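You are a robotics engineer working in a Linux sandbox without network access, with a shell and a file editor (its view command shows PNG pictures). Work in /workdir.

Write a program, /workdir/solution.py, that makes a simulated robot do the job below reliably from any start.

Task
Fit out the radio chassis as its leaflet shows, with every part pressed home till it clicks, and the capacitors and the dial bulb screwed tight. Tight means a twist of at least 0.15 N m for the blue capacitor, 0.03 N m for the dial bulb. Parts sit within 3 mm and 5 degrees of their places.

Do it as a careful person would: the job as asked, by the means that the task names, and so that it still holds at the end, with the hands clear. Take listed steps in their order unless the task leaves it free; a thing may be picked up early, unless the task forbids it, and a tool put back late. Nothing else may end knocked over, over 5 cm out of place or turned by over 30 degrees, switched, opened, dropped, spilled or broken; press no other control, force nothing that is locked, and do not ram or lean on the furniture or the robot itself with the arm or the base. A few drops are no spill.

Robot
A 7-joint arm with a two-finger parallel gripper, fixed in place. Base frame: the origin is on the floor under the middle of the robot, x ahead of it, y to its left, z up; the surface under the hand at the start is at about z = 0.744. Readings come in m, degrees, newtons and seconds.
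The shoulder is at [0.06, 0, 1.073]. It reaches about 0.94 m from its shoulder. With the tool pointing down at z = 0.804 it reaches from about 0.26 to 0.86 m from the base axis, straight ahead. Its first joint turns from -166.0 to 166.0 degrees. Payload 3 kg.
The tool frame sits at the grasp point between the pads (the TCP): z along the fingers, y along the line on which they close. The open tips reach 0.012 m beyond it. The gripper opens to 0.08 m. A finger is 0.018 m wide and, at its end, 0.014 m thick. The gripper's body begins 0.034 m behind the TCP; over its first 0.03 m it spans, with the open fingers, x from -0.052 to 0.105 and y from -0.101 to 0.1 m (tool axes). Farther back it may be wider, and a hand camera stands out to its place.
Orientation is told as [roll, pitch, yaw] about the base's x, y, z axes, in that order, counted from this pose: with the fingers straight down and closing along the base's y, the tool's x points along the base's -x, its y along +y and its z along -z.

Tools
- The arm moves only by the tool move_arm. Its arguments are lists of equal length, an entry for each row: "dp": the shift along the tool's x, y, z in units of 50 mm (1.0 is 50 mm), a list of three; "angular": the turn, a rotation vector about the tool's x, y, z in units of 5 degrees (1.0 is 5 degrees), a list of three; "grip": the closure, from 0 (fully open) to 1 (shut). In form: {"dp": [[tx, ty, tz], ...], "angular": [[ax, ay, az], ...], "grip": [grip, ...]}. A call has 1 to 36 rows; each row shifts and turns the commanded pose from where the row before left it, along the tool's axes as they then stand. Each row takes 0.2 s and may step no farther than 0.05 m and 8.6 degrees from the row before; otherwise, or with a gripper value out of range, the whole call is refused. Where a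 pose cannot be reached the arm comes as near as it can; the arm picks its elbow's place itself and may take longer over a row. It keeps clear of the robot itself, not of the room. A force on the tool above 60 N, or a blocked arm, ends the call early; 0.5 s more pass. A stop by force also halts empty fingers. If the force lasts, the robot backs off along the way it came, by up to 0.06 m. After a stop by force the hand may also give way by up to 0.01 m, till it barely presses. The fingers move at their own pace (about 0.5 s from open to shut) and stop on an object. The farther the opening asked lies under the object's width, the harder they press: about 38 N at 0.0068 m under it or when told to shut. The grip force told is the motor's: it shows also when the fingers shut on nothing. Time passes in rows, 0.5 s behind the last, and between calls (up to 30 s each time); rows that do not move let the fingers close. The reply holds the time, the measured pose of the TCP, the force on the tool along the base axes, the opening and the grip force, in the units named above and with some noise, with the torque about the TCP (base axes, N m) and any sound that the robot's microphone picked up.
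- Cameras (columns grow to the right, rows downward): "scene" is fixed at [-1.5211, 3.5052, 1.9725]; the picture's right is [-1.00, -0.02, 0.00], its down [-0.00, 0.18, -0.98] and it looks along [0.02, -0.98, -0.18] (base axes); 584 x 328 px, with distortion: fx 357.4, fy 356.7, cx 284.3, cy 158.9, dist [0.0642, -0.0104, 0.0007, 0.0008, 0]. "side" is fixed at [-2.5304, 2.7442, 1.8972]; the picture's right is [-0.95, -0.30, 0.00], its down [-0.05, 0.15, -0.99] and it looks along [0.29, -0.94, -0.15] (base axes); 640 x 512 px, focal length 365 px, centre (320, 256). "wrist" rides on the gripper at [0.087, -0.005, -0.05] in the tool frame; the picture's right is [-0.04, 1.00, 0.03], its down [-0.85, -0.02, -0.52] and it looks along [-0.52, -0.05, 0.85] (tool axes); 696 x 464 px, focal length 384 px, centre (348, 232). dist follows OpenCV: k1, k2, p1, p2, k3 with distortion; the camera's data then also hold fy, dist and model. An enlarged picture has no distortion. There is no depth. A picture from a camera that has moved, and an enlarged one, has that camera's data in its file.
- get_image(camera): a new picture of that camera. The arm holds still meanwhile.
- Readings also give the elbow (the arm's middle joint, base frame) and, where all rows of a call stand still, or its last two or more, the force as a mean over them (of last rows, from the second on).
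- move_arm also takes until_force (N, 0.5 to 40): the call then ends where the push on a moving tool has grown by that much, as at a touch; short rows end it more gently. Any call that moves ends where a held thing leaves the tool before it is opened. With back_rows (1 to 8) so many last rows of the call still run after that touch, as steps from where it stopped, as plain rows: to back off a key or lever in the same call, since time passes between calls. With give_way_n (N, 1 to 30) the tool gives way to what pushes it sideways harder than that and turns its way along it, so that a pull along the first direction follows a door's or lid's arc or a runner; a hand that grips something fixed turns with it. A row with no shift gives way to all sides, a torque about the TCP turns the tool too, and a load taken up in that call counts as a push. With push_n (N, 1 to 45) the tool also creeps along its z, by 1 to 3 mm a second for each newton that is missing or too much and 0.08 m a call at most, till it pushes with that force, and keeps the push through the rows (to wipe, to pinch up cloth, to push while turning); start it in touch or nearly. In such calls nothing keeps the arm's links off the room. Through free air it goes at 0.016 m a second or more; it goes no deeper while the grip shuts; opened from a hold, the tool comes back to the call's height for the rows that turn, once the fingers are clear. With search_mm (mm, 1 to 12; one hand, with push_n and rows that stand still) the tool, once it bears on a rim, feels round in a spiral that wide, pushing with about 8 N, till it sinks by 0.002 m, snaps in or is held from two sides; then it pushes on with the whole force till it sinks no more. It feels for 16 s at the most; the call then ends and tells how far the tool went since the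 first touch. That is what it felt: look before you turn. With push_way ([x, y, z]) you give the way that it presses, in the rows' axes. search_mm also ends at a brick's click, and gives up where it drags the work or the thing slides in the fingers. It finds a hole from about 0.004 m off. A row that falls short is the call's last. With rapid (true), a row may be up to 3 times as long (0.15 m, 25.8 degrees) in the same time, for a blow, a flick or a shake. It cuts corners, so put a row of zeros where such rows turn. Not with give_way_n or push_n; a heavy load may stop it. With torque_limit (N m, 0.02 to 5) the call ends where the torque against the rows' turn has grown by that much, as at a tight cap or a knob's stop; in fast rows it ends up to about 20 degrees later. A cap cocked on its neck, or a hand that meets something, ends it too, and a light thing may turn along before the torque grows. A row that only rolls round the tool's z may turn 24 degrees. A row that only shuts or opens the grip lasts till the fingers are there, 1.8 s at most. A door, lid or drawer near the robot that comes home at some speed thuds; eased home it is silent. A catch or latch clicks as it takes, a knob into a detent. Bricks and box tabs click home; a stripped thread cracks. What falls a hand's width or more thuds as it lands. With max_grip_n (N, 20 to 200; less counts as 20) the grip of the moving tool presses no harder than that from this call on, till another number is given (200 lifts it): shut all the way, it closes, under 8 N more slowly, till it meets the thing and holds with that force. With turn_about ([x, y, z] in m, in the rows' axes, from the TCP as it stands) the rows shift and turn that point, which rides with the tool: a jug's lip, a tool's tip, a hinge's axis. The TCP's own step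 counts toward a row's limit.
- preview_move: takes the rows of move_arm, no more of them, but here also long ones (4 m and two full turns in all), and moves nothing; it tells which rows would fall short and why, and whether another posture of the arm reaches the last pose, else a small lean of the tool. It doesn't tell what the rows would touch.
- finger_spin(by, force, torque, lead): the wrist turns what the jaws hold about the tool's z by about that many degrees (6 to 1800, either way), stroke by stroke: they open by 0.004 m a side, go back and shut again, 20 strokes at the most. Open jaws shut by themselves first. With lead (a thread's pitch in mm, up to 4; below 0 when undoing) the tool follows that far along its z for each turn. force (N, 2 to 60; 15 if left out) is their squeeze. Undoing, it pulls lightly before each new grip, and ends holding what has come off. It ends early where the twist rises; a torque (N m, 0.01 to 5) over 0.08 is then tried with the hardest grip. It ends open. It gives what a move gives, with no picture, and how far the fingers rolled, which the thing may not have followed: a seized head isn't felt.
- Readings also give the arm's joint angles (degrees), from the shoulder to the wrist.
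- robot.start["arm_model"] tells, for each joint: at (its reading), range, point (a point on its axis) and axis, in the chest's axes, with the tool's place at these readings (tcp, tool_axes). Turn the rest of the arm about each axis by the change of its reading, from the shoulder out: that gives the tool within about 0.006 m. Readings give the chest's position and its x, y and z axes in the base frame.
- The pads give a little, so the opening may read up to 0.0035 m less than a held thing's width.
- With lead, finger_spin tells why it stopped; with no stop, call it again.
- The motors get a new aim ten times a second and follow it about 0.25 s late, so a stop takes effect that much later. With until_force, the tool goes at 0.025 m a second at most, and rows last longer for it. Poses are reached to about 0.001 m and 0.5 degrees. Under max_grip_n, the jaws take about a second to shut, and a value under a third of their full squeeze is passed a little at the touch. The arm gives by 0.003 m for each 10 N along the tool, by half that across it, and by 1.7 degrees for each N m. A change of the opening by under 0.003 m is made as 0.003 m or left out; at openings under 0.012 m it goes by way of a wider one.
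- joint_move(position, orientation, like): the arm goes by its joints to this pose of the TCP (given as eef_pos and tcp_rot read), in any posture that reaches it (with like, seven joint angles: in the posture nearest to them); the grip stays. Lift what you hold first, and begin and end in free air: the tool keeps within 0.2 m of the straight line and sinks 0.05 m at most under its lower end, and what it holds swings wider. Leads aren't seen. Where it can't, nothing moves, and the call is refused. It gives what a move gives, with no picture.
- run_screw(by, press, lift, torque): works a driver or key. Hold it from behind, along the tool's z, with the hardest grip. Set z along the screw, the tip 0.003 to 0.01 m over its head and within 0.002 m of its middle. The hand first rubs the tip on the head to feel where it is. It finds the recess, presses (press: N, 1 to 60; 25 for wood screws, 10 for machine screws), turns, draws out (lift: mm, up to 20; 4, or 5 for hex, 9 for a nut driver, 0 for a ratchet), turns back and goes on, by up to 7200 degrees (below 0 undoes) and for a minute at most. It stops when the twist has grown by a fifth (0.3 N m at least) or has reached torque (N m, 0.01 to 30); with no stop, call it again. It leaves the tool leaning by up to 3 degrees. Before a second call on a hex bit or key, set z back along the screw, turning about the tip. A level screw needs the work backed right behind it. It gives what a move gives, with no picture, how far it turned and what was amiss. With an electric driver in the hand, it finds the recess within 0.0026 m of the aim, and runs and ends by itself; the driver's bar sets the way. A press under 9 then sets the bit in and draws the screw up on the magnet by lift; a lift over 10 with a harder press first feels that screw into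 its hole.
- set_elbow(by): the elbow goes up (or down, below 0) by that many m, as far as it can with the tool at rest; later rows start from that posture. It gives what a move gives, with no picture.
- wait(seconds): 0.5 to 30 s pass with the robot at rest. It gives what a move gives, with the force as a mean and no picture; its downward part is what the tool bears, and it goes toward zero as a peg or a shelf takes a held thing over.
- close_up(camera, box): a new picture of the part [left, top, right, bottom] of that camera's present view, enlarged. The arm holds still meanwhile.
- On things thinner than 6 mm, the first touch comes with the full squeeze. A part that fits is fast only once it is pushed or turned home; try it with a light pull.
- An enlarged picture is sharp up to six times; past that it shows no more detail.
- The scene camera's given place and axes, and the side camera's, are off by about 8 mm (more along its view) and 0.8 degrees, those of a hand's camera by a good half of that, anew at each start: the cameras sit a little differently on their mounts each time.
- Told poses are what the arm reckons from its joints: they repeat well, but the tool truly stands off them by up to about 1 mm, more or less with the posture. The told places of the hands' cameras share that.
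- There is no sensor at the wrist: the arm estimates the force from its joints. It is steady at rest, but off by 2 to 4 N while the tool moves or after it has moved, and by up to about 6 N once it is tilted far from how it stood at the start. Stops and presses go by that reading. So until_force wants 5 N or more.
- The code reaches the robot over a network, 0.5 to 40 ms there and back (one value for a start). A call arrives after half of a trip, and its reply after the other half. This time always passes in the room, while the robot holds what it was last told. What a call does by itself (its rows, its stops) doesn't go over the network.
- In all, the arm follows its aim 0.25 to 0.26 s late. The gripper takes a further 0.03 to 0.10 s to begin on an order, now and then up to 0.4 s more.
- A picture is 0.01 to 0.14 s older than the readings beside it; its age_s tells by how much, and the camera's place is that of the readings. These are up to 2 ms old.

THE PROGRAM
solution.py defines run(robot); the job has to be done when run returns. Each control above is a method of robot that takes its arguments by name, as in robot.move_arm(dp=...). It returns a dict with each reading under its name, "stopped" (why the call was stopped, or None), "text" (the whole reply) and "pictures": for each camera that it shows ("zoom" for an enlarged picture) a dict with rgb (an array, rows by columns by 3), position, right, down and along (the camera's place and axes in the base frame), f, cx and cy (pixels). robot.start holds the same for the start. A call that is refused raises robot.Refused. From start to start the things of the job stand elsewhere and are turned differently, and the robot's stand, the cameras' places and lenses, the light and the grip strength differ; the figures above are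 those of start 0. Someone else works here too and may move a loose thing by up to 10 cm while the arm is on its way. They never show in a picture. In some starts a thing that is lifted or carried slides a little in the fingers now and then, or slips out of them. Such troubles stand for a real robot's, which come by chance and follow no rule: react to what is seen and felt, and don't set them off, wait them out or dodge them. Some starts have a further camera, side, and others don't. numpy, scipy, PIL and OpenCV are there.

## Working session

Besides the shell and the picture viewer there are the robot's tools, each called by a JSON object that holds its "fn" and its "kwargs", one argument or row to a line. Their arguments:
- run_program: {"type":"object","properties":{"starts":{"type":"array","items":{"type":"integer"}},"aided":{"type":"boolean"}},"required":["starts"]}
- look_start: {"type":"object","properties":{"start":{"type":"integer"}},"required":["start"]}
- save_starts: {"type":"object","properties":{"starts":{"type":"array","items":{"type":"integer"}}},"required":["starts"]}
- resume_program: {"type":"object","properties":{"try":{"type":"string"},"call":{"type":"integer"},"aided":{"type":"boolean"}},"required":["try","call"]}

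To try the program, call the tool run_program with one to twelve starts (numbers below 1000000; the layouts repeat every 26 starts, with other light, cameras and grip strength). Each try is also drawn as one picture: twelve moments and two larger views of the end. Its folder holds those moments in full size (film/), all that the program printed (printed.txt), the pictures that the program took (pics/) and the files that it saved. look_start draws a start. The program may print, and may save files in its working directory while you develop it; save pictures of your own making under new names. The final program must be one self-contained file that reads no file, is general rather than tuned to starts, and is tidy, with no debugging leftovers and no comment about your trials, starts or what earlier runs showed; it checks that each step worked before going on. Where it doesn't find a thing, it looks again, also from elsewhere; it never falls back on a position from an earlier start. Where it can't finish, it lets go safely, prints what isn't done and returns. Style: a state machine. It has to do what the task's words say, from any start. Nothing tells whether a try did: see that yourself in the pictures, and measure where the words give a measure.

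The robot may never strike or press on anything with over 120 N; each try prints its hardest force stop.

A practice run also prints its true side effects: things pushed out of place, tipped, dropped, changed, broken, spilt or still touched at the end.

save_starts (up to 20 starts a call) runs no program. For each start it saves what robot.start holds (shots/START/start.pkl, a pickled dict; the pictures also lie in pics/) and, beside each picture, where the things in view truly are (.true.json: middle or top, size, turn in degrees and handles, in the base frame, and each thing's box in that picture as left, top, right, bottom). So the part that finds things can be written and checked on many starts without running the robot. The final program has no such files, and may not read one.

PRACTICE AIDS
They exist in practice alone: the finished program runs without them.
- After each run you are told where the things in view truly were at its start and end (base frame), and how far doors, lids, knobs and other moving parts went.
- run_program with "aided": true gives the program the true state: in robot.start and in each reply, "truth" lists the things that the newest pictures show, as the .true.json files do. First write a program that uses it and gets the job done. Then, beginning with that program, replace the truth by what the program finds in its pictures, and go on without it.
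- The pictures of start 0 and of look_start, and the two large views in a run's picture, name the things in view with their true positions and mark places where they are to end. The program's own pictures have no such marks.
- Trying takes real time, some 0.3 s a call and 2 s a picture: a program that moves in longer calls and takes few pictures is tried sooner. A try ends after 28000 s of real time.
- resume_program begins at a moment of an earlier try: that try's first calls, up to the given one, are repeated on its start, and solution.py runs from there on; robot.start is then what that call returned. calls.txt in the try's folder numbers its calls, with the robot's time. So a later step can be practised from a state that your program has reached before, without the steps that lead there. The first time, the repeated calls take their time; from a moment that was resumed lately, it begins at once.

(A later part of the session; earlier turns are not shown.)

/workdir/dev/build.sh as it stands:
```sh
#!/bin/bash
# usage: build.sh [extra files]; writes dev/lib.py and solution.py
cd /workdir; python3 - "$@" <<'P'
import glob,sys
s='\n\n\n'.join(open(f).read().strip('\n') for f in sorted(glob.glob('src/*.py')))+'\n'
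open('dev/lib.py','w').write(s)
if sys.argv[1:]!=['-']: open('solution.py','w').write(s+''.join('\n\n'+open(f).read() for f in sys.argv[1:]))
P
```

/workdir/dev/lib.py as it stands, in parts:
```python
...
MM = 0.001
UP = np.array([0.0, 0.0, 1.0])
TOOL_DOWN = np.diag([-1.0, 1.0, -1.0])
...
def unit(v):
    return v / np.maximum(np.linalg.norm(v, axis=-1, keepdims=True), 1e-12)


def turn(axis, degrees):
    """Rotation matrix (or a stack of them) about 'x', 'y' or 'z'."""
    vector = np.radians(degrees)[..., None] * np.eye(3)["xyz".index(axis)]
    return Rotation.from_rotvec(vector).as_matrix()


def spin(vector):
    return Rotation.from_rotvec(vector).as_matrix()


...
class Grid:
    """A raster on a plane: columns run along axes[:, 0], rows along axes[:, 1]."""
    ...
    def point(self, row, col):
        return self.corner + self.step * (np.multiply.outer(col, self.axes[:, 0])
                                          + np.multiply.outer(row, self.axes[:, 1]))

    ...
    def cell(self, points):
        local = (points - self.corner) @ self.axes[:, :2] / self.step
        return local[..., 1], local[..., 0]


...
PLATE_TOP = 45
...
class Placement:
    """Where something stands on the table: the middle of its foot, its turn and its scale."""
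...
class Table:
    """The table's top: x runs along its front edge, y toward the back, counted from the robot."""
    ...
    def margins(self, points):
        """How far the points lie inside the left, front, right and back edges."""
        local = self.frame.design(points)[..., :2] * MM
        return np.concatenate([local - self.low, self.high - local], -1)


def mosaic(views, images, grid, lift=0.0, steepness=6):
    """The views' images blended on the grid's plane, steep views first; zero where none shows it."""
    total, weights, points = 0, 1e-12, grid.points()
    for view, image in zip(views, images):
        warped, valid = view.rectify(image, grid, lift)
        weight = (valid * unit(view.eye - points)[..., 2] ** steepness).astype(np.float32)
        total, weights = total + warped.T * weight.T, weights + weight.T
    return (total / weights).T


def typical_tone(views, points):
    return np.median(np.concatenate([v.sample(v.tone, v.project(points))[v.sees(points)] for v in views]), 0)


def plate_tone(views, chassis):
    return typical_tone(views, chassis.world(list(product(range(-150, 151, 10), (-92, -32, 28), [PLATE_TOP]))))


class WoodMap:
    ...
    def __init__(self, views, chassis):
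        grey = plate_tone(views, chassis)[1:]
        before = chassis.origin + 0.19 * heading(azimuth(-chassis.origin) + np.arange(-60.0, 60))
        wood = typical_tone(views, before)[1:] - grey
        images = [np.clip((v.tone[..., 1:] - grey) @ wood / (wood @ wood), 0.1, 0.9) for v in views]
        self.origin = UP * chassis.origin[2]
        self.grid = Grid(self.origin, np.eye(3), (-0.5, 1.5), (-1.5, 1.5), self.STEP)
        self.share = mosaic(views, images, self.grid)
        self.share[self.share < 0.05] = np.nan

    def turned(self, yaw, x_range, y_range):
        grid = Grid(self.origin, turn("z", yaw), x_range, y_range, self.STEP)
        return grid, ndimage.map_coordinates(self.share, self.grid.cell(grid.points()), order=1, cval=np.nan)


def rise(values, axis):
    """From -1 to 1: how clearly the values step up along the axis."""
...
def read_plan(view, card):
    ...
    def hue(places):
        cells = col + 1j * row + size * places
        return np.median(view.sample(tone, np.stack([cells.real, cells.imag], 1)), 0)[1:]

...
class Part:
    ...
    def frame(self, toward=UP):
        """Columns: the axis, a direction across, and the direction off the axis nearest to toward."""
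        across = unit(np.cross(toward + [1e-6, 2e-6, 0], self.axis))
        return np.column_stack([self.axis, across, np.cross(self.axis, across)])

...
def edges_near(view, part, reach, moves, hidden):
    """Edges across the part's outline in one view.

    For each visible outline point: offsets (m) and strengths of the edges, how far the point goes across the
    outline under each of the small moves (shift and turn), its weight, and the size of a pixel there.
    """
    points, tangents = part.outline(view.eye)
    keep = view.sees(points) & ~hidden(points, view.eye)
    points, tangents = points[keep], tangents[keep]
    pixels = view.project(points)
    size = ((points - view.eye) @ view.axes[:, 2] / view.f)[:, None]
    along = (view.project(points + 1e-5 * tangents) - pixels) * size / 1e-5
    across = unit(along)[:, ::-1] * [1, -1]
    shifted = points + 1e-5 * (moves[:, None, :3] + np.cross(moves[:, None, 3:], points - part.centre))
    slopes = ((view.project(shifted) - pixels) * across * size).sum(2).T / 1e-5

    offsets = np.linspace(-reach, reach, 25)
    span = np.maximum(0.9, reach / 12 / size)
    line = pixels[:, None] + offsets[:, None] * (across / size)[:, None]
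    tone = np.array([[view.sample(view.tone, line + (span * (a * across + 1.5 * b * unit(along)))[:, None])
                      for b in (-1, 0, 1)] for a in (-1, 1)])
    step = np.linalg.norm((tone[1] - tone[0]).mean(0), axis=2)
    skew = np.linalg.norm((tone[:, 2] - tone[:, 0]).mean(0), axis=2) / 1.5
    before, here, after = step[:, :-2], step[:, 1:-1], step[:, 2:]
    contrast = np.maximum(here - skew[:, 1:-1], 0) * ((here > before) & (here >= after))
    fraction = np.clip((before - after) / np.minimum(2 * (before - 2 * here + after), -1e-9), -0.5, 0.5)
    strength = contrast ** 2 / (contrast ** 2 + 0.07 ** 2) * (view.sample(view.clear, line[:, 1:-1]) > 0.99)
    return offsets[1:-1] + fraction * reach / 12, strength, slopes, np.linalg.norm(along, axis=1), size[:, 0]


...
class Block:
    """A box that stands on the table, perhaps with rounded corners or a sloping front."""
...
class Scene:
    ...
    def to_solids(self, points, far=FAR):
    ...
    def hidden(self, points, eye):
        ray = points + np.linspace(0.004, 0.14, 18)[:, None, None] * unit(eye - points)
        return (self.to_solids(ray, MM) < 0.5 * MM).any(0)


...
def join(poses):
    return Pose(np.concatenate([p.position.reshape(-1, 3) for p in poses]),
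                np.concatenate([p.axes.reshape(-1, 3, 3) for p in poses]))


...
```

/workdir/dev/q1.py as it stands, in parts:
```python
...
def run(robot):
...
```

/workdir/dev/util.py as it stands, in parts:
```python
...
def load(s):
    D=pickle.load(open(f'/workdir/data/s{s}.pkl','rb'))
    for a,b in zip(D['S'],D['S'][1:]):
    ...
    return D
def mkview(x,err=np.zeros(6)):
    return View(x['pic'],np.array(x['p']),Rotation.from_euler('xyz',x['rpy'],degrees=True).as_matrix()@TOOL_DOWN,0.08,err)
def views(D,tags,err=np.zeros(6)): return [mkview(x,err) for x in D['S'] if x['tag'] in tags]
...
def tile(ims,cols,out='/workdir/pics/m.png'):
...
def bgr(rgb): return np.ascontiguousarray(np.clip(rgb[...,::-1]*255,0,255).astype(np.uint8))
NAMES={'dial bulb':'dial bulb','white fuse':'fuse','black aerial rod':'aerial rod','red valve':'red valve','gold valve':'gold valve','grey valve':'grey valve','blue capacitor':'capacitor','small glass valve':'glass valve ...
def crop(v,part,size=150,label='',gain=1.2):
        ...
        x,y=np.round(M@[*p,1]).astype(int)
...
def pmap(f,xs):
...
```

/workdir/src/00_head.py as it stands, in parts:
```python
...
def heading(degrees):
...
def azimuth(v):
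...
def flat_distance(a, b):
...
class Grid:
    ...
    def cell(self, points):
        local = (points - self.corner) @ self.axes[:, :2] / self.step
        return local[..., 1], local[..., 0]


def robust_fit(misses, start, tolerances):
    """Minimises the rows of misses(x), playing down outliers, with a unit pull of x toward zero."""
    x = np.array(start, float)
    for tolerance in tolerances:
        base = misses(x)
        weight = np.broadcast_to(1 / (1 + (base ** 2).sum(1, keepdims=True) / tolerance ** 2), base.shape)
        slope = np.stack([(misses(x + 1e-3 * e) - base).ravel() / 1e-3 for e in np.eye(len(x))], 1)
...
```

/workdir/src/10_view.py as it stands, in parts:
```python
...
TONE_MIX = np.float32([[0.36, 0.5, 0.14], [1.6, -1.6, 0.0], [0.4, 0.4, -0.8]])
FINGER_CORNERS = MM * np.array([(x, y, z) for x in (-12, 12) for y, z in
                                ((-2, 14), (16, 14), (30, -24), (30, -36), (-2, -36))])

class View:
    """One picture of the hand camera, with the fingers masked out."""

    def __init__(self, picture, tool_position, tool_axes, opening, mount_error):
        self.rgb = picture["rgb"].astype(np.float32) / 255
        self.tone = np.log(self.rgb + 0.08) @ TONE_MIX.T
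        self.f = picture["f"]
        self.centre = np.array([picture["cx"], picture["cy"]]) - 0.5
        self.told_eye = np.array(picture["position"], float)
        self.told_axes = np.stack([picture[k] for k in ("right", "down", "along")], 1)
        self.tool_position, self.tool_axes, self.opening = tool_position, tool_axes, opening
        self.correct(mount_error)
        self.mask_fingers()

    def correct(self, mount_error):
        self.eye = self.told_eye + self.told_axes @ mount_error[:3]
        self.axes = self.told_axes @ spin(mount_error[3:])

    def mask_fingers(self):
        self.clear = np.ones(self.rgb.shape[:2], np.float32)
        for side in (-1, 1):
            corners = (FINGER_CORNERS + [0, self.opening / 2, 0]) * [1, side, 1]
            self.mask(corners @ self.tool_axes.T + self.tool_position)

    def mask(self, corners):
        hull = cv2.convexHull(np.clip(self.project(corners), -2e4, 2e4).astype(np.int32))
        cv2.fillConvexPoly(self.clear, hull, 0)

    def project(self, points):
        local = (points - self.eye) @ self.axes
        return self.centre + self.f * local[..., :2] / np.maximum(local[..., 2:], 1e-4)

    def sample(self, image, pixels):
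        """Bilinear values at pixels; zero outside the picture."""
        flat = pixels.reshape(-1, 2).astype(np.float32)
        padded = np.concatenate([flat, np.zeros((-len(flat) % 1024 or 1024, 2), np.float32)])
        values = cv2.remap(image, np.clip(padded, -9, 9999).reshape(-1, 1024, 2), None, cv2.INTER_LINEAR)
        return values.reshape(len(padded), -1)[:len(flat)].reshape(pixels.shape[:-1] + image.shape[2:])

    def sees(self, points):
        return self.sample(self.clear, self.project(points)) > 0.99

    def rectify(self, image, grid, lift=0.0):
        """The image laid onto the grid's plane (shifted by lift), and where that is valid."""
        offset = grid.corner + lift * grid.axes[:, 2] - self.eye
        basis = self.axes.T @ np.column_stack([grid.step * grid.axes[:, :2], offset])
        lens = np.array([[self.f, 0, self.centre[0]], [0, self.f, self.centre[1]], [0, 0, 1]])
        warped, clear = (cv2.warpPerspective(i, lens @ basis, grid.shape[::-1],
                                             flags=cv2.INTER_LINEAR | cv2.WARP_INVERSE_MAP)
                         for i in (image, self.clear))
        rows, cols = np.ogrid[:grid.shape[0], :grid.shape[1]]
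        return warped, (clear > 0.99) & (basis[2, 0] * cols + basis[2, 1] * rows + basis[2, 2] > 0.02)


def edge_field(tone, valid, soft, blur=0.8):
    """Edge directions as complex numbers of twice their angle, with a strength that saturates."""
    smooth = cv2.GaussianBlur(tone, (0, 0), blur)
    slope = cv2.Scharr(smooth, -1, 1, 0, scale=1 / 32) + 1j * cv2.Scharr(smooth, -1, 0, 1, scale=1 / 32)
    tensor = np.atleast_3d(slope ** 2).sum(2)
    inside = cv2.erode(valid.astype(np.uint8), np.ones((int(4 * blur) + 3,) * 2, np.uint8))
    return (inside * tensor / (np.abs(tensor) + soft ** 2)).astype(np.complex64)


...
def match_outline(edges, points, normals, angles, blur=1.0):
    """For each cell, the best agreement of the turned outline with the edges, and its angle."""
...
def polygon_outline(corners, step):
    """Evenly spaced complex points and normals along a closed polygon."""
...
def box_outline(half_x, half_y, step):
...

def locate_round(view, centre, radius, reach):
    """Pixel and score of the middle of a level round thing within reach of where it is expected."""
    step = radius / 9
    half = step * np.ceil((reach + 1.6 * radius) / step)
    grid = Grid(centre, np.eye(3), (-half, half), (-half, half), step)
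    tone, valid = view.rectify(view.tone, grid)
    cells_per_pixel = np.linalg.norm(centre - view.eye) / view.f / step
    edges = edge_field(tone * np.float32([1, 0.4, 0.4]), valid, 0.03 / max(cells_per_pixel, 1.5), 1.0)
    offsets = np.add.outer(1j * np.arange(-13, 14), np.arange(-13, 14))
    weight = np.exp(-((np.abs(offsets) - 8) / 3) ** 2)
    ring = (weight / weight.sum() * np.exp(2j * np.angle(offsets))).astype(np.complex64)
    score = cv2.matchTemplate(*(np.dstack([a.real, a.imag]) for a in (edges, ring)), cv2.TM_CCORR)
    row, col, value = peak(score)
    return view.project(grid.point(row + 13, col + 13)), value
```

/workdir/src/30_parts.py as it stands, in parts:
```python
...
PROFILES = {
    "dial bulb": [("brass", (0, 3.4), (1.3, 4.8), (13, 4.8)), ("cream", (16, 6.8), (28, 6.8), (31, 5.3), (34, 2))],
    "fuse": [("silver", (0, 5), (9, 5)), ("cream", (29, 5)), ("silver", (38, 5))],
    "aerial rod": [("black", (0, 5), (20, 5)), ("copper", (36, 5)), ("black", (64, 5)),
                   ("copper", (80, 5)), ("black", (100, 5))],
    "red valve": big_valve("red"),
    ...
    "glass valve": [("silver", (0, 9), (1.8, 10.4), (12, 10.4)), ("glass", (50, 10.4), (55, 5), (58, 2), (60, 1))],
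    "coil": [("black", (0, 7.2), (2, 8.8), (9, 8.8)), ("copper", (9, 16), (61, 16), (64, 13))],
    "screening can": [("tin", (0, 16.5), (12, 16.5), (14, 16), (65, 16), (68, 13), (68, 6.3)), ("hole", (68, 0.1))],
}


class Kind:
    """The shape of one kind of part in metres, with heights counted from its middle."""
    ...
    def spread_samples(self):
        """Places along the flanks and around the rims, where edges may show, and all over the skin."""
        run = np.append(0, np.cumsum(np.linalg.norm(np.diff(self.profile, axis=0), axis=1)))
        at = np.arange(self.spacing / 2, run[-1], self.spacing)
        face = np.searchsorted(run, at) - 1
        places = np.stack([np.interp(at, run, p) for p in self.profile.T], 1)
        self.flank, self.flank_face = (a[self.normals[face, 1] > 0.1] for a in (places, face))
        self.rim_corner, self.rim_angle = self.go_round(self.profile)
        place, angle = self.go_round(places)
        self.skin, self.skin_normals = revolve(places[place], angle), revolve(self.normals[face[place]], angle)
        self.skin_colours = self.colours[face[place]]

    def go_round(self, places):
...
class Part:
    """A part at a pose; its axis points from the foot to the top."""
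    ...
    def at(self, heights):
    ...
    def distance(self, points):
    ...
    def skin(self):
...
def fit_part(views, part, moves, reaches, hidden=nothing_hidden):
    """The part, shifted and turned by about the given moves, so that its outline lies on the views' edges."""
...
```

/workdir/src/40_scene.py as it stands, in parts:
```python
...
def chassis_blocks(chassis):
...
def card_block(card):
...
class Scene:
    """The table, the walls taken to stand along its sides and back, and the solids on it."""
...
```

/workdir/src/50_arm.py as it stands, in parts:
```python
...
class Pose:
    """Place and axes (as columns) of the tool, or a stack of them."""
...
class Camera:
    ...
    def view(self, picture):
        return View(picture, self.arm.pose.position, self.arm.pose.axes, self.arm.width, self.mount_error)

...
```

```bash
cd /workdir && for s in 0 2; do mv runs/019_start$s/survey.pkl data/s$((s+100)).pkl; done; for s in 27 31 32 33 35 37 19; do mv runs/020_start$s/survey.pkl data/s$((s%26+100)).pkl; done; rm -rf runs/0[01]* runs/020*/pics
python3 - <<'P'
import re
s=open('src/10_view.py').read()
a=s.index('class View'); b=s.index('def edge_field')
s=s[:a]+'''class View:
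    """One picture of the hand camera, with the fingers masked out.

    It is kept as tones: the logarithms of lightness, red against green and yellow against blue.
    """
    LEVELS = np.float32(4096)

    def __init__(self, picture, tool, opening, mount_error):
        tone = np.log(picture["rgb"].astype(np.float32) / 255 + 0.08) @ TONE_MIX.T
        self.image = (tone * self.LEVELS).astype(np.int16)
        self.f = picture["f"]
        self.centre = np.array([picture["cx"], picture["cy"]]) - 0.5
        self.told_eye = np.array(picture["position"], float)
        self.told_axes = np.stack([picture[k] for k in ("right", "down", "along")], 1)
        self.correct(mount_error)
        self.clear = np.full(tone.shape[:2], 255, np.uint8)
        for side in (-1, 1):
            self.mask(tool.world((FINGER_CORNERS + [0, opening / 2, 0]) * [1, side, 1]))

    def correct(self, mount_error):
        self.eye = self.told_eye + self.told_axes @ mount_error[:3]
        self.axes = self.told_axes @ spin(mount_error[3:])

    def mask(self, corners):
        hull = cv2.convexHull(np.clip(self.project(corners), -2e4, 2e4).astype(np.int32))
        cv2.fillConvexPoly(self.clear, hull, 0)

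    def project(self, points):
        local = (points - self.eye) @ self.axes
        return self.centre + self.f * local[..., :2] / np.maximum(local[..., 2:], 1e-4)

    def tone(self, pixels):
        return sample(self.image, pixels) / self.LEVELS

    def shows(self, pixels):
        return sample(self.clear, pixels) == 255

    def sees(self, points):
        return self.shows(self.project(points))

    def rectify(self, grid, lift=0.0):
        """The tones laid onto the grid's plane (shifted by lift), and where they are valid."""
        offset = grid.corner + lift * grid.axes[:, 2] - self.eye
        basis = self.axes.T @ np.column_stack([grid.step * grid.axes[:, :2], offset])
        lens = np.array([[self.f, 0, self.centre[0]], [0, self.f, self.centre[1]], [0, 0, 1]])
        warped, clear = (cv2.warpPerspective(image, lens @ basis, grid.shape[::-1],
                                             flags=cv2.INTER_LINEAR | cv2.WARP_INVERSE_MAP)
                         for image in (self.image, self.clear))
        rows, cols = np.ogrid[:grid.shape[0], :grid.shape[1]]
        return warped / self.LEVELS, (clear == 255) & (basis[2, 0] * cols > 0.02 - basis[2, 1] * rows - basis[2, 2])

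    def steepness(self, grid):
        """For each cell, the squared cosine of the angle under which it is seen."""
        x, y, z = np.float32((self.eye - grid.corner) @ grid.axes / grid.step)
        rows, cols = (np.arange(n, dtype=np.float32) for n in grid.shape)
        return z ** 2 / np.add.outer((rows - y) ** 2 + z ** 2, (cols - x) ** 2)


def sample(image, pixels):
    """Bilinear values at pixels; zero outside the image."""
    flat = np.clip(pixels.reshape(-1, 2), -9, 9999).astype(np.float32)
    padded = np.concatenate([flat, np.zeros((256 - len(flat) % 256, 2), np.float32)])
    values = cv2.remap(image, padded.reshape(-1, 256, 2), None, cv2.INTER_LINEAR)
    return values.reshape(len(padded), -1)[:len(flat)].reshape(pixels.shape[:-1] + image.shape[2:])


'''+s[b:]
s=s.replace("view.rectify(view.tone, grid)","view.rectify(grid)")
open('src/10_view.py','w').write(s)
for f in ('20_chassis','25_room','30_parts'):
    s=open(f'src/{f}.py').read()
    s=s.replace("view.rectify(view.tone, grid)","view.rectify(grid)").replace("view.sample(view.tone, ","view.tone(").replace("v.sample(v.tone, ","v.tone(").replace("view.sample(tone,","sample(tone,").replace("(view.sample(view.clear, line[:, 1:-1]) > 0.99)","view.shows(line[:, 1:-1])")
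    if f=='25_room':
        a=s.index('def mosaic'); b=s.index('def typical_tone'); s=s[:a]+s[b:]
        a=s.index('        images = [np.clip'); b=s.index('    def turned')
        s=s[:a]+'''        self.origin = UP * chassis.origin[2]
        self.grid = Grid(self.origin, np.eye(3), (-0.5, 1.5), (-1.5, 1.5), self.STEP)
        total = weights = 0
        for view in views:
            tone, valid = view.rectify(self.grid)
            weight = valid * view.steepness(self.grid) ** 3
            total = total + weight * np.clip((tone[..., 1:] - grey) @ wood / (wood @ wood), 0.1, 0.9)
            weights = weights + weight
        self.share = total / np.where(weights > 0, weights, np.nan)

'''+s[b:]
    open(f'src/{f}.py','w').write(s)
s=open('src/50_arm.py').read()
s=s.replace("View(picture, self.arm.pose.position, self.arm.pose.axes, self.arm.width,","View(picture, self.arm.pose, self.arm.width,")
open('src/50_arm.py','w').write(s)
s=open('dev/util.py').read()
s=s.replace("View(x['pic'],np.array(x['p']),Rotation.from_euler('xyz',x['rpy'],degrees=True).as_matrix()@TOOL_DOWN,0.08,err)","DV(x['pic'],Pose(np.array(x['p']),Rotation.from_euler('xyz',x['rpy'],degrees=True).as_matrix()@TOOL_DOWN),x.get('w',0.08),err)")
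s+='''
class DV(View):
    def __init__(s,pic,*a): View.__init__(s,pic,*a); s.raw=pic['rgb']
    @property
    def rgb(s): return s.raw/255
NEW=[100,101,102,105,106,107,109,111,119]
def world(D):
    c=Placement(**D['cal'][0]); T=Table(Placement(**D['table'][0]),*D['table'][1:]); K=[Placement(**k) for k in D['cards']]
    return c,D['cal'][1],Scene(T,chassis_blocks(c)+[card_block(k) for k in K])
def untone(t): return np.exp(t@np.linalg.inv(TONE_MIX.T))-0.08
def mosaic(V,g,lift=0.012,p=15):
    acc=0;n=1e-30
    for v in V:
        w,m=v.rectify(g,lift); m=m*v.steepness(g).astype(float)**p; acc=acc+w*m[...,None]; n=n+m
    return bgr(untone(acc/n[...,None])*1.2*(n>1e-29)[...,None])
'''
open('dev/util.py','w').write(s)
P
cat > src/42_search.py <<'P'
# ---------------------------------------------------------------- finding loose things

class Relief:
    """Heights of whatever lies on the table, from where the fine detail of several views agrees."""
    STEP = 2 * MM
    LEVELS = np.arange(0, 0.05, 0.004)

    def __init__(self, table):
        self.grid = Grid(table.frame.origin, turn("z", table.frame.yaw), (-1.1, 1.1), (0, 1.2), self.STEP)
        self.heights = np.zeros(self.grid.shape, np.float32)

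    def update(self, views, middle, half):
        """Measures the square around the middle anew, as far as the views show it."""
        row, col = (int(round(c)) for c in self.grid.cell(middle))
        cells = int(half / self.STEP)
        span = (-cells * self.STEP, cells * self.STEP)
        patch = Grid(self.grid.point(row, col), self.grid.axes, span, span, self.STEP / 2)
        agreement, pairs = zip(*(self.agreement(views, patch, level) for level in self.LEVELS))
        best = np.argmax(np.array(agreement) + np.float32(0.07 * (self.LEVELS == 0) - self.LEVELS)[:, None, None], 0)
        heights = cv2.erode(cv2.medianBlur(best.astype(np.uint8), 7), np.ones((3, 3)))
        np.copyto(self.heights[row - cells:row + cells + 1, col - cells:col + cells + 1],
                  self.LEVELS[heights[::2, ::2]], where=np.min(pairs, 0)[::2, ::2] > 0.3)

    @staticmethod
    def agreement(views, patch, level):
        total = squares = weights = weight_squares = 0
        for view in views:
            tone, valid = view.rectify(patch, level)
            detail = cv2.GaussianBlur(tone, (0, 0), 0.7) - cv2.GaussianBlur(tone, (11, 11), 2.2)
            energy = cv2.transform(detail * detail, np.ones((1, 3)))
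            weight = cv2.erode(valid.astype(np.uint8), np.ones((11, 11))) * view.steepness(patch) ** 2
            gain = weight / np.sqrt(cv2.blur(energy, (7, 7)) + 0.015 ** 2)
            total, squares = total + detail * cv2.merge([gain] * 3), squares + energy * gain ** 2
            weights, weight_squares = weights + weight, weight_squares + weight ** 2
        pairs = weights ** 2 - weight_squares
        shared = cv2.transform(total * total, np.ones((1, 3))) - squares
        return cv2.GaussianBlur(shared / (pairs + 0.05), (0, 0), 2.5), pairs
P
cat > dev/t18.py <<'P'
from util import *
ims=[]
for s in map(int,sys.argv[1:]):
    D=load(s); c,e,sc=world(D); X=[x for x in D['S'] if x['tag']=='close']; G=views(D,['grid','cal'],e)
    for i in range(0,len(X),6):
        p=np.array(X[i]['target']); V=[mkview(x,e) for x in X[i:i+3]]
        W=sorted([v for v in G if v.sees(p[None])[0]],key=lambda v:-unit(v.eye-p)[2])[:7]
        for k,U in enumerate((V,W)):
            R=Relief(sc.table); t=time.time(); R.update(U,p,0.1); t=time.time()-t
            r,cc=[round(a) for a in R.grid.cell(p)]; g=Grid(R.grid.point(r,cc),R.grid.axes,(-.1,.1),(-.1,.1),.001)
            if k==0: ims.append(mosaic(V,g)[::-1])
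            ims.append(cv2.resize(cv2.applyColorMap((R.heights[r-50:r+51,cc-50:cc+51]/0.05*255).astype(np.uint8),cv2.COLORMAP_TURBO)[::-1],(201,201)))
print(t);tile(ims,9)
P
dev/build.sh -; python3 dev/t18.py 102 109
```

```text
Traceback (most recent call last):
  File "/workdir/dev/t18.py", line 9, in <module>
    R=Relief(sc.table); t=time.time(); R.update(U,p,0.1); t=time.time()-t
                                       ~~~~~~~~^^^^^^^^^
  File "/workdir/dev/lib.py", line 712, in update
    row, col = (int(round(c)) for c in self.grid.cell(middle))
    ^^^^^^^^
  File "/workdir/dev/lib.py", line 712, in <genexpr>
    row, col = (int(round(c)) for c in self.grid.cell(middle))
                    ~~~~~^^^
TypeError: type numpy.ndarray doesn't define __round__ method
```

View /workdir/pics/m.png

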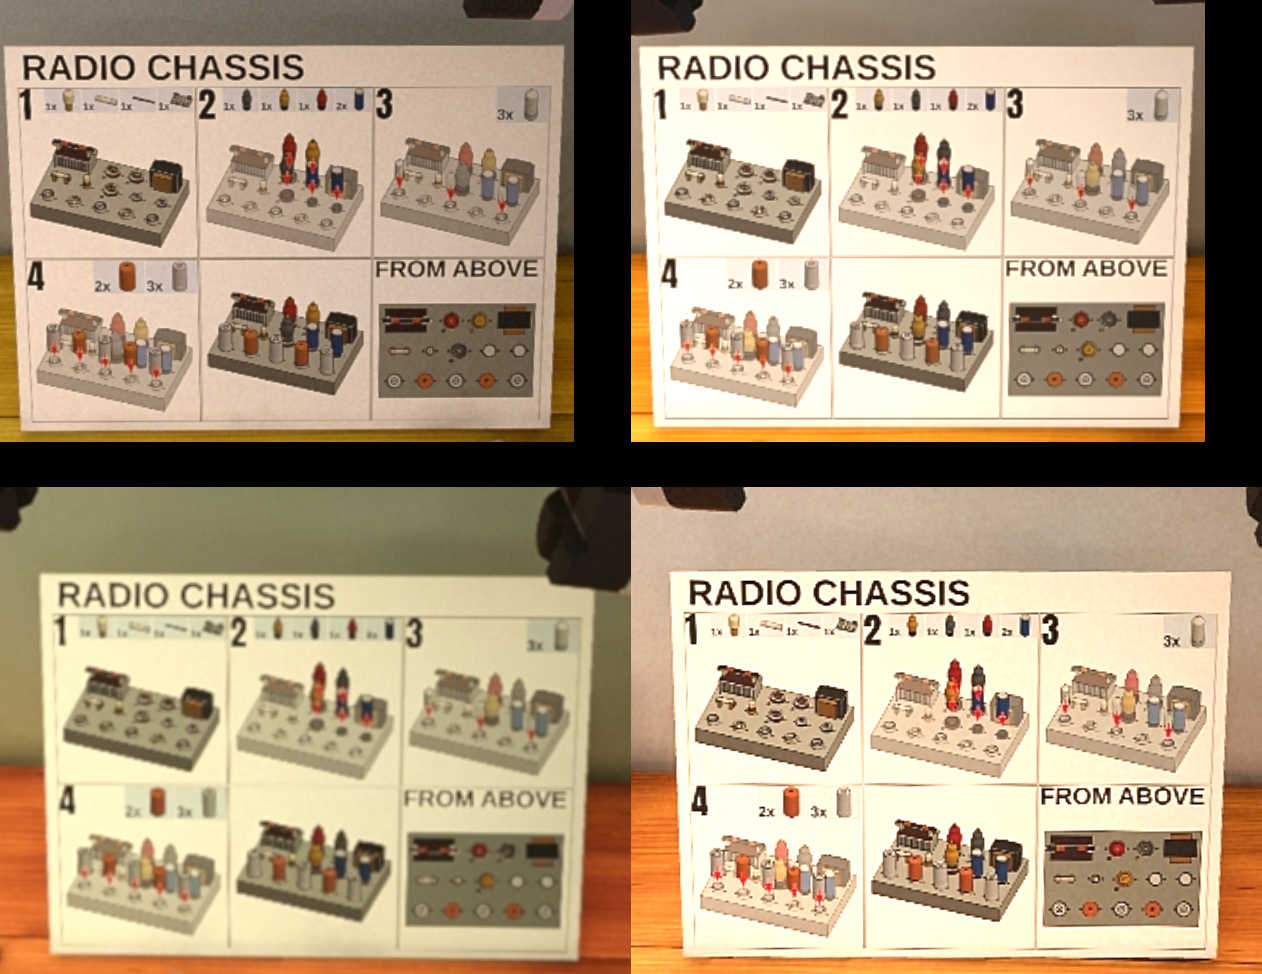

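```bash
cd /workdir && rm pics/m.png; sed -i 's/row, col = (int(round(c)) for c in self.grid.cell(middle))/row, col = np.round(self.grid.cell(middle)).astype(int)/' src/42_search.py; sed -i 's/\[round(a) for a in R.grid.cell(p)\]/np.round(R.grid.cell(p)).astype(int)/' dev/t18.py; sed -i '2a import os\nif os.path.exists("/workdir/pics/m.png"): os.remove("/workdir/pics/m.png")' dev/util.py; dev/build.sh -; python3 dev/t18.py 102 109
```

```text
0.17986440658569336
```

View /workdir/pics/m.png

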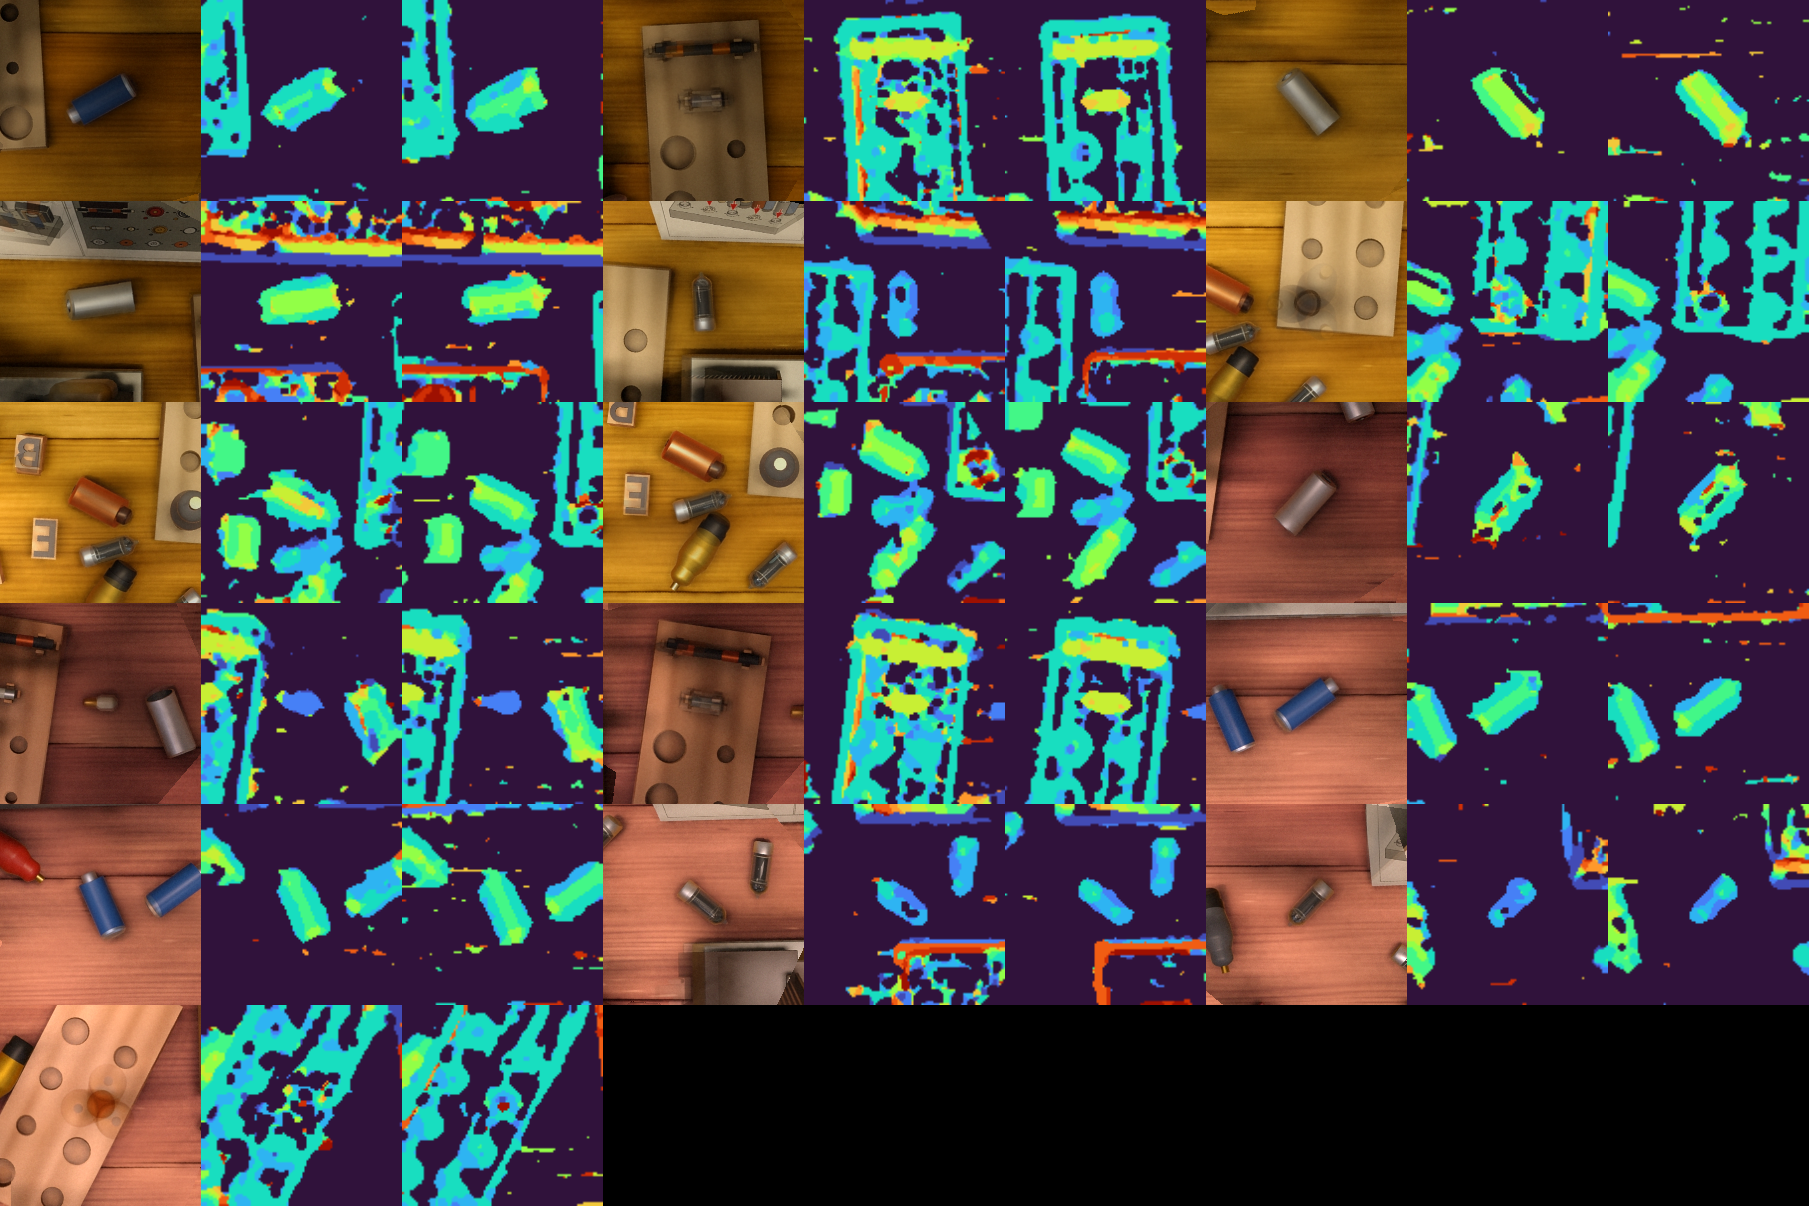

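```bash
cd /workdir && python3 - <<'P'
s=open('src/00_head.py').read()
s=s.replace('''        return local[..., 1], local[..., 0]
''','''        return local[..., 1], local[..., 0]

    def window(self, middle, half):
        """The slices and the grid of the cells around a point."""
        first, last = (np.clip(np.round(np.array(self.cell(middle)) + side * half / self.step).astype(int),
                               0, np.array(self.shape) - 1) for side in (-1, 1))
        y_range, x_range = np.transpose([first, last]) * self.step
        return tuple(map(slice, first, last + 1)), Grid(self.corner, self.axes, x_range, y_range, self.step)
''')
open('src/00_head.py','w').write(s)
s=open('src/10_view.py').read()
s=s.replace('''        self.f = picture["f"]
''','''        self.lightness = np.median(tone[::8, ::8, 0])
        self.f = picture["f"]
''')
s=s.replace('''def locate_round''','''def peaks(score, least, apart, count):
    """Cells of the highest local maxima."""
    cells = np.argwhere((score == cv2.dilate(score, np.ones((2 * apart + 1,) * 2))) & (score > least))
    return [tuple(cell) for cell in cells[np.argsort(-score[tuple(cells.T)])[:count]]]


def locate_round''')
open('src/10_view.py','w').write(s)
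s=open('src/30_parts.py').read()
s=s.replace('''"screening can": [("tin", (0, 16.5), (12, 16.5), (14, 16), (65, 16), (68, 13), (68, 6.3)), ("hole", (68, 0.1))],
}
''','''"screening can": [("hollow", (0, 15)), ("tin", (0, 16.5), (12, 16.5), (14, 16), (65, 16), (68, 13)),
                      ("mirror", (68, 6.3)), ("hole", (68, 0.1))],
}
COLOURS = {  # mean and spread of the tones, counted from the picture's lightness and the hue of the plate
    "black": ((-0.95, 0.15, 0.05), (0.32, 0.22, 0.15)), "grey": ((-0.38, 0.01, -0.05), (0.25, 0.09, 0.07)),
    "silver": ((-0.05, 0.08, 0.01), (0.36, 0.18, 0.16)), "tin": ((0.02, 0.06, 0.0), (0.36, 0.16, 0.13)),
    "glass": ((-0.42, 0.16, 0.1), (0.3, 0.2, 0.17)), "cream": ((0.33, 0.06, 0.06), (0.25, 0.08, 0.08)),
    "brass": ((-0.38, 0.4, 0.56), (0.36, 0.24, 0.23)), "gold": ((-0.32, 0.41, 0.89), (0.32, 0.16, 0.2)),
    "copper": ((-0.55, 0.93, 0.65), (0.4, 0.26, 0.22)), "red": ((-0.52, 1.41, 0.53), (0.28, 0.26, 0.22)),
    "blue": ((-0.56, -0.46, -0.53), (0.3, 0.19, 0.13)), "hole": ((-1.3, 0.18, 0.05), (0.35, 0.2, 0.2)),
    "hollow": ((-0.9, 0.2, 0.1), (0.35, 0.25, 0.2)), "mirror": ((-0.2, 0.4, 0.3), (0.4, 0.35, 0.35)),
}
''').replace('("black", (0, 7.2), (2, 8.8), (9, 8.8))','("brown", (0, 7.2), (2, 8.8), (9, 8.8))').replace('''    "hollow": (''','''    "brown": ((-0.84, 0.56, 0.31), (0.38, 0.25, 0.23)),
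    "hollow": (''')
s=s.replace('''        self.skin_colours = self.colours[face[place]]
''','''        bands, self.skin_band = np.unique(self.colours[face[place]], return_inverse=True)
        self.skin_tones = np.array([COLOURS[band] for band in bands])[self.skin_band]
''')
s+='''

def colour_match(views, part, white, hidden=nothing_hidden):
    """From 0 to 1: how well the views show the colours of the part's bands on its skin."""
    kind, points, normals = part.kind, part.skin(), part.kind.skin_normals @ part.frame().T
    matches = areas = np.zeros(kind.skin_band.max() + 1)
    for view in views:
        facing = (unit(view.eye - points) * normals).sum(1) - 0.2
        seen = np.flatnonzero((facing > 0) & view.sees(points))
        seen = seen[~hidden(points[seen], view.eye)]
        tones = view.tone(view.project(points[seen])) - [view.lightness, *white[1:]]
        off = (((tones - kind.skin_tones[seen, 0]) / kind.skin_tones[seen, 1]) ** 2).sum(1)
        matches = matches + np.bincount(kind.skin_band[seen], facing[seen] / (1 + (off / 7) ** 2), len(areas))
        areas = areas + np.bincount(kind.skin_band[seen], facing[seen], len(areas))
    weights = np.sqrt(areas) + 1e-9
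    return float(np.exp(np.average(np.log(matches / (areas + 1e-9) + 0.03), weights=weights)))
'''
open('src/30_parts.py','w').write(s)
P
cat > src/42_search.py <<'P'
# ---------------------------------------------------------------- finding loose things

HOLDER_HALF, HOLDER_TOP, HOLE_FLOOR, CRADLE_AXIS = (60, 135), 16, 8, 29.3
CLIPPED = ("fuse", "aerial rod")


class Layers:
    """Several views laid over each other on planes above the table; what lies in a plane comes out sharp."""
    STEP, RISE = 2 * MM, 5 * MM

    def __init__(self, views, origin, yaw, x_range, y_range):
        self.views, self.grid = views, Grid(origin, turn("z", yaw), x_range, y_range, self.STEP)

    def patches(self, height):
        """For each view: the cells that it shows well, their tones, and where and how steeply it sees them."""
        for view in self.views:
            above = view.eye[2] - self.grid.corner[2]
            cells, grid = self.grid.window(view.eye + view.axes[:, 2] * above / 2, max(0.75 * above, 0.22))
            if min(grid.shape) > 8:
                yield cells, *view.rectify(grid, height), view.steepness(grid)

    def edges(self, height):
        total, weights = np.zeros(self.grid.shape, np.complex64), np.full(self.grid.shape, 0.02, np.float32)
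        for cells, tone, valid, steepness in self.patches(height):
            total[cells] += steepness ** 5 * edge_field(tone, valid, 0.06, 0.6)
            weights[cells] += steepness ** 5 * valid
        return total / weights

    def agreement(self, height):
        """How well the fine detail of the views agrees."""
        total = np.zeros(self.grid.shape + (3,), np.float32)
        squares, weights, weight_squares = np.zeros((3,) + self.grid.shape, np.float32)
        for cells, tone, valid, steepness in self.patches(height):
            detail = cv2.GaussianBlur(tone, (0, 0), 0.6) - cv2.GaussianBlur(tone, (7, 7), 1.6)
            energy = cv2.transform(detail * detail, np.ones((1, 3)))
            weight = cv2.erode(valid.astype(np.uint8), np.ones((7, 7))) * steepness ** 3
            gain = weight / np.sqrt(cv2.blur(energy, (5, 5)) + 0.02 ** 2)
            total[cells] += detail * cv2.merge([gain] * 3)
            squares[cells] += energy * gain ** 2
            weights[cells] += weight
            weight_squares[cells] += weight ** 2
        shared = cv2.transform(total * total, np.ones((1, 3))) - squares
        return cv2.GaussianBlur(shared / (weights ** 2 - weight_squares + 0.3), (0, 0), 1.5)


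def find_holders(layers, scale):
    size = MM * scale
    outline = box_outline(*np.array(HOLDER_HALF) * size / layers.STEP, 1)
    score, angle = match_outline(layers.edges(HOLDER_TOP * size), *outline, range(180), 0.7)
    yaw, (x, y) = azimuth(layers.grid.axes[:, 0]), HOLDER_HALF
    return [Block(Placement(layers.grid.point(*cell), yaw + angle[cell], scale), (-x, x), (-y, y), HOLDER_TOP)
            for cell in peaks(score, 0.27, 45, 2)]


def resting_ways(kind):
    """Heights of the middle and of the clearest outline for each way to rest; with a radius, it stands."""
    ways = [(floor * kind.mm + kind.radius,) * 2 + (None,) for floor in (0, HOLDER_TOP, PLATE_TOP + 4)]
    if kind.name in CLIPPED:
        return ways + [(CRADLE_AXIS * kind.mm,) * 2 + (None,)]
    shoulder, radius = kind.profile[kind.profile[:, 1] > 0.95 * kind.radius][-1]
    middles = kind.length / 2 + kind.mm * np.array([0, HOLE_FLOOR])
    return ways + [(middle, middle + shoulder, radius) for middle in middles]


def propose_parts(layers, kinds):
    """Parts at all poses at which their outline from above shows in the layers."""
    ways = [(round(level / layers.RISE), kind, middle, radius)
            for kind in kinds for middle, level, radius in resting_ways(kind)]
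    for level in {way[0] for way in ways}:
        edges = layers.edges(level * layers.RISE)
        for _, kind, middle, radius in (way for way in ways if way[0] == level):
            if radius:
                corners, angles = radius * np.exp(2j * np.pi * np.arange(24) / 24), [0]
            else:
                half = kind.profile[1:-1] @ [1, 1j]
                corners, angles = np.append(half, half[::-1].conj()), range(0, 360, 8)
            score, angle = match_outline(edges, *polygon_outline(corners / layers.STEP, 0.7), angles, 0.6)
            for cell in peaks(score, 0.25, 3, 60):
                axis = UP if radius else layers.grid.axes @ heading(angle[cell])
                for end in (1, -1):
                    yield Part(kind, layers.grid.point(*cell) + middle * UP, end * axis, score[cell])


def best_views(views, part, count):
    showing = [v for v in views if v.sees(part.at(np.array([-0.5, 0, 0.5]) * part.kind.length)).all()]
    return sorted(showing, key=lambda v: -unit(v.eye - part.centre)[2])[:count]


def verify(views, part, white, scene, reaches=(0.005, 0.002)):
    """The part fitted to the views, with a score for both its outline and its colours."""
    views = best_views(views, part, 5)
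    if len(views) < 2:
        return replace(part, score=0.0)
    fitted = fit_part(views, part, np.diag([0.004, 0.004, 0.002, 0.05, 0.05, 0.15]), reaches, scene.hidden)
    return replace(fitted, score=fitted.score * colour_match(views, fitted, white, scene.hidden))


def overlap(a, b):
    return np.linalg.norm(a.centre - b.centre) < 0.1 and min(a.distance(b.skin()).min(), b.distance(a.skin()).min(), a.distance(b.centre[None])[0]) < -3 * MM


def find_parts(layers, kinds, counts, white, scene, expected=()):
    """The loose parts that the layers' views show best, at most so many of each kind."""
    candidates = {name: [] for name, count in counts.items() if count}
    for part in propose_parts(layers, [kinds[name] for name in candidates]):
        if scene.to_solids(part.centre) > 0.5 * part.kind.radius and scene.table.margins(part.centre).min() > 0:
            part.score *= colour_match(best_views(layers.views, part, 2), part, white)
            candidates[part.kind.name].append(part)
    likely = [part for name, parts in candidates.items()
              for part in sorted(parts, key=lambda p: -p.score)[:6 + 6 * counts[name]] if part.score > 0.08]
    fitted = [verify(layers.views, part, white, scene) for part in likely + list(expected)]
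    find_parts.debug = fitted
    found = []
    for part in sorted(fitted, key=lambda p: -p.score * p.kind.radius ** 0.2):
        spare = sum(other.kind is part.kind for other in found) < counts[part.kind.name]
        if part.score > 0.2 and spare and not any(overlap(part, other) for other in found):
            found.append(part)
    return found
P
cat > dev/t19.py <<'P'
from util import *
COUNTS={'dial bulb':1,'fuse':1,'aerial rod':1,'red valve':1,'gold valve':1,'grey valve':1,'capacitor':2,'glass valve':3,'coil':2,'screening can':3}
def one(s):
    D=load(s)
    if s>=100: c,e,sc=world(D)
    else:
        c,e=pickle.load(open('data/cal.pkl','rb'))[s]; T,K=pickle.load(open('data/room.pkl','rb'))[s]; sc=Scene(T,chassis_blocks(c)+[card_block(k) for k in K])
    V=views(D,['grid','cal'],e); T=sc.table; t0=time.process_time()
    L=Layers(V,T.frame.origin,T.frame.yaw,(-0.72,T.high[0]),(T.low[1],T.high[1])); H=find_holders(L,c.scale); sc.solids+=H; t1=time.process_time()
    K={n:Kind(n,c.scale) for n in PROFILES}; w=plate_tone(V,c); F=find_parts(L,K,COUNTS,w,sc); t2=time.process_time()
    o=[f'{s} {t1-t0:.0f}+{t2-t1:.0f}s']
    for t in D['T']:
        if 'holder' in t['name']:
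            h=min(H,key=lambda h:flat_distance(h.centre,t['centre'])); o.append(f"H{flat_distance(h.centre,t['centre'])*1000:.0f}/{(h.frame.yaw-t['yaw']+90)%180-90:.0f}")
    TT=[t for t in D['T'] if t['name'] in NAMES]; ok=lambda p:any(NAMES[t['name']]==p.kind.name and np.linalg.norm(p.centre-t['centre'])<0.005 for t in TT)
    for t in TT:
        if not any(p.kind.name==NAMES[t['name']] and np.linalg.norm(p.centre-t['centre'])<0.005 for p in F):
            o.append(f"MISS {t['name']} {t['tilt']} {max([p.score for p in find_parts.debug if p.kind.name==NAMES[t['name']] and np.linalg.norm(p.centre-t['centre'])<0.005],default=0):.2f}")
    o+=[f'FALSE {p.kind.name} {p.score:.2f}' for p in F if not ok(p)]
    o+=[f'low {p.kind.name} {p.score:.2f}' for p in sorted(filter(ok,F),key=lambda p:p.score)[:2]]
    B=[p for p in find_parts.debug if not any(overlap(p,q) for q in F if ok(q))]
    o+=[f'bg {p.kind.name} {p.score:.2f}' for p in sorted(B,key=lambda p:-p.score)[:1]]
    o+=[f'rival {a} {b} {r:.2f}' for r,a,b in sorted([(p.score/q.score,p.kind.name,q.kind.name) for p in find_parts.debug for q in F if ok(q) and p.kind is not q.kind and overlap(p,q)])[-1:]]
    print(' | '.join(o),flush=True)
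    pickle.dump(([(p.kind.name,p.centre,p.axis,p.score) for p in F],H),open(f'data/found{s}.pkl','wb'))
if __name__=='__main__': pmap(one,[int(a) for a in sys.argv[1:]] or NEW)
P
dev/build.sh -; export OMP_NUM_THREADS=1; python3 dev/t19.py
```

```text
100 1+17s | H1/-0 | H1/-0 | low glass valve 0.53 | low glass valve 0.55 | bg glass valve 0.40 | rival screening can grey valve 0.46
101 1+16s | H2/-0 | H1/-0 | low glass valve 0.44 | low glass valve 0.45 | bg glass valve 0.41 | rival fuse screening can 0.61
105 1+14s | H1/-0 | H1/-0 | MISS small glass valve 90 0.42 | FALSE glass valve 0.42 | low glass valve 0.44 | low red valve 0.52 | bg glass valve 0.42 | rival coil red valve 0.83
102 1+16s | H1/1 | H1/-0 | low grey valve 0.46 | low glass valve 0.50 | bg fuse 0.45 | rival screening can grey valve 0.78
106 1+17s | H1/-1 | H1/0 | MISS small glass valve 0 0.61 | FALSE glass valve 0.66 | low glass valve 0.49 | low glass valve 0.51 | bg glass valve 0.66 | rival fuse screening can 0.82
107 1+16s | H1/0 | H0/-1 | low glass valve 0.45 | low glass valve 0.48 | bg glass valve 0.39 | rival dial bulb glass valve 0.61
109 1+16s | H1/0 | H1/0 | low glass valve 0.45 | low glass valve 0.45 | bg glass valve 0.44 | rival dial bulb glass valve 0.78
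111 1+16s | H2/-1 | H1/0 | low glass valve 0.45 | low glass valve 0.47 | bg glass valve 0.40 | rival fuse screening can 0.79
119 1+16s | H1/-0 | H1/1 | low red valve 0.48 | low glass valve 0.49 | bg coil 0.44 | rival dial bulb glass valve 0.65
```

```bash
cd /workdir && python3 - <<'P'
s=open('dev/t19.py').read()
s=s.replace("if __name__=='__main__': pmap(one,[int(a) for a in sys.argv[1:]] or NEW)","""    return [crop(v,p,120,f'{s} {p.kind.name[:6]} {p.score:.2f}') for p in sorted(filter(ok,F),key=lambda p:p.score)[:2]+sorted(B,key=lambda p:-p.score)[:5:2] for v in (best_views(V,p,5)*2)[:5:2]]
if __name__=='__main__': tile(sum(pmap(one,[int(a) for a in sys.argv[1:]] or NEW),[]),15)""")
open('dev/t19.py','w').write(s)
P
export OMP_NUM_THREADS=1; python3 dev/t19.py 101 102 105 106 109 119 >/dev/null; cp pics/m.png pics/n.png; cd dev; python3 -c "
import os,cProfile,pstats;os.chdir('..')
import t19
cProfile.run('t19.one(100)','/tmp/p');pstats.Stats('/tmp/p').sort_stats('cumtime').print_stats(22)" 2>&1 | tail -26 | cut -c1-130
```

```text
Traceback (most recent call last):
  File "<string>", line 3, in <module>
    import t19
ModuleNotFoundError: No module named 't19'
```

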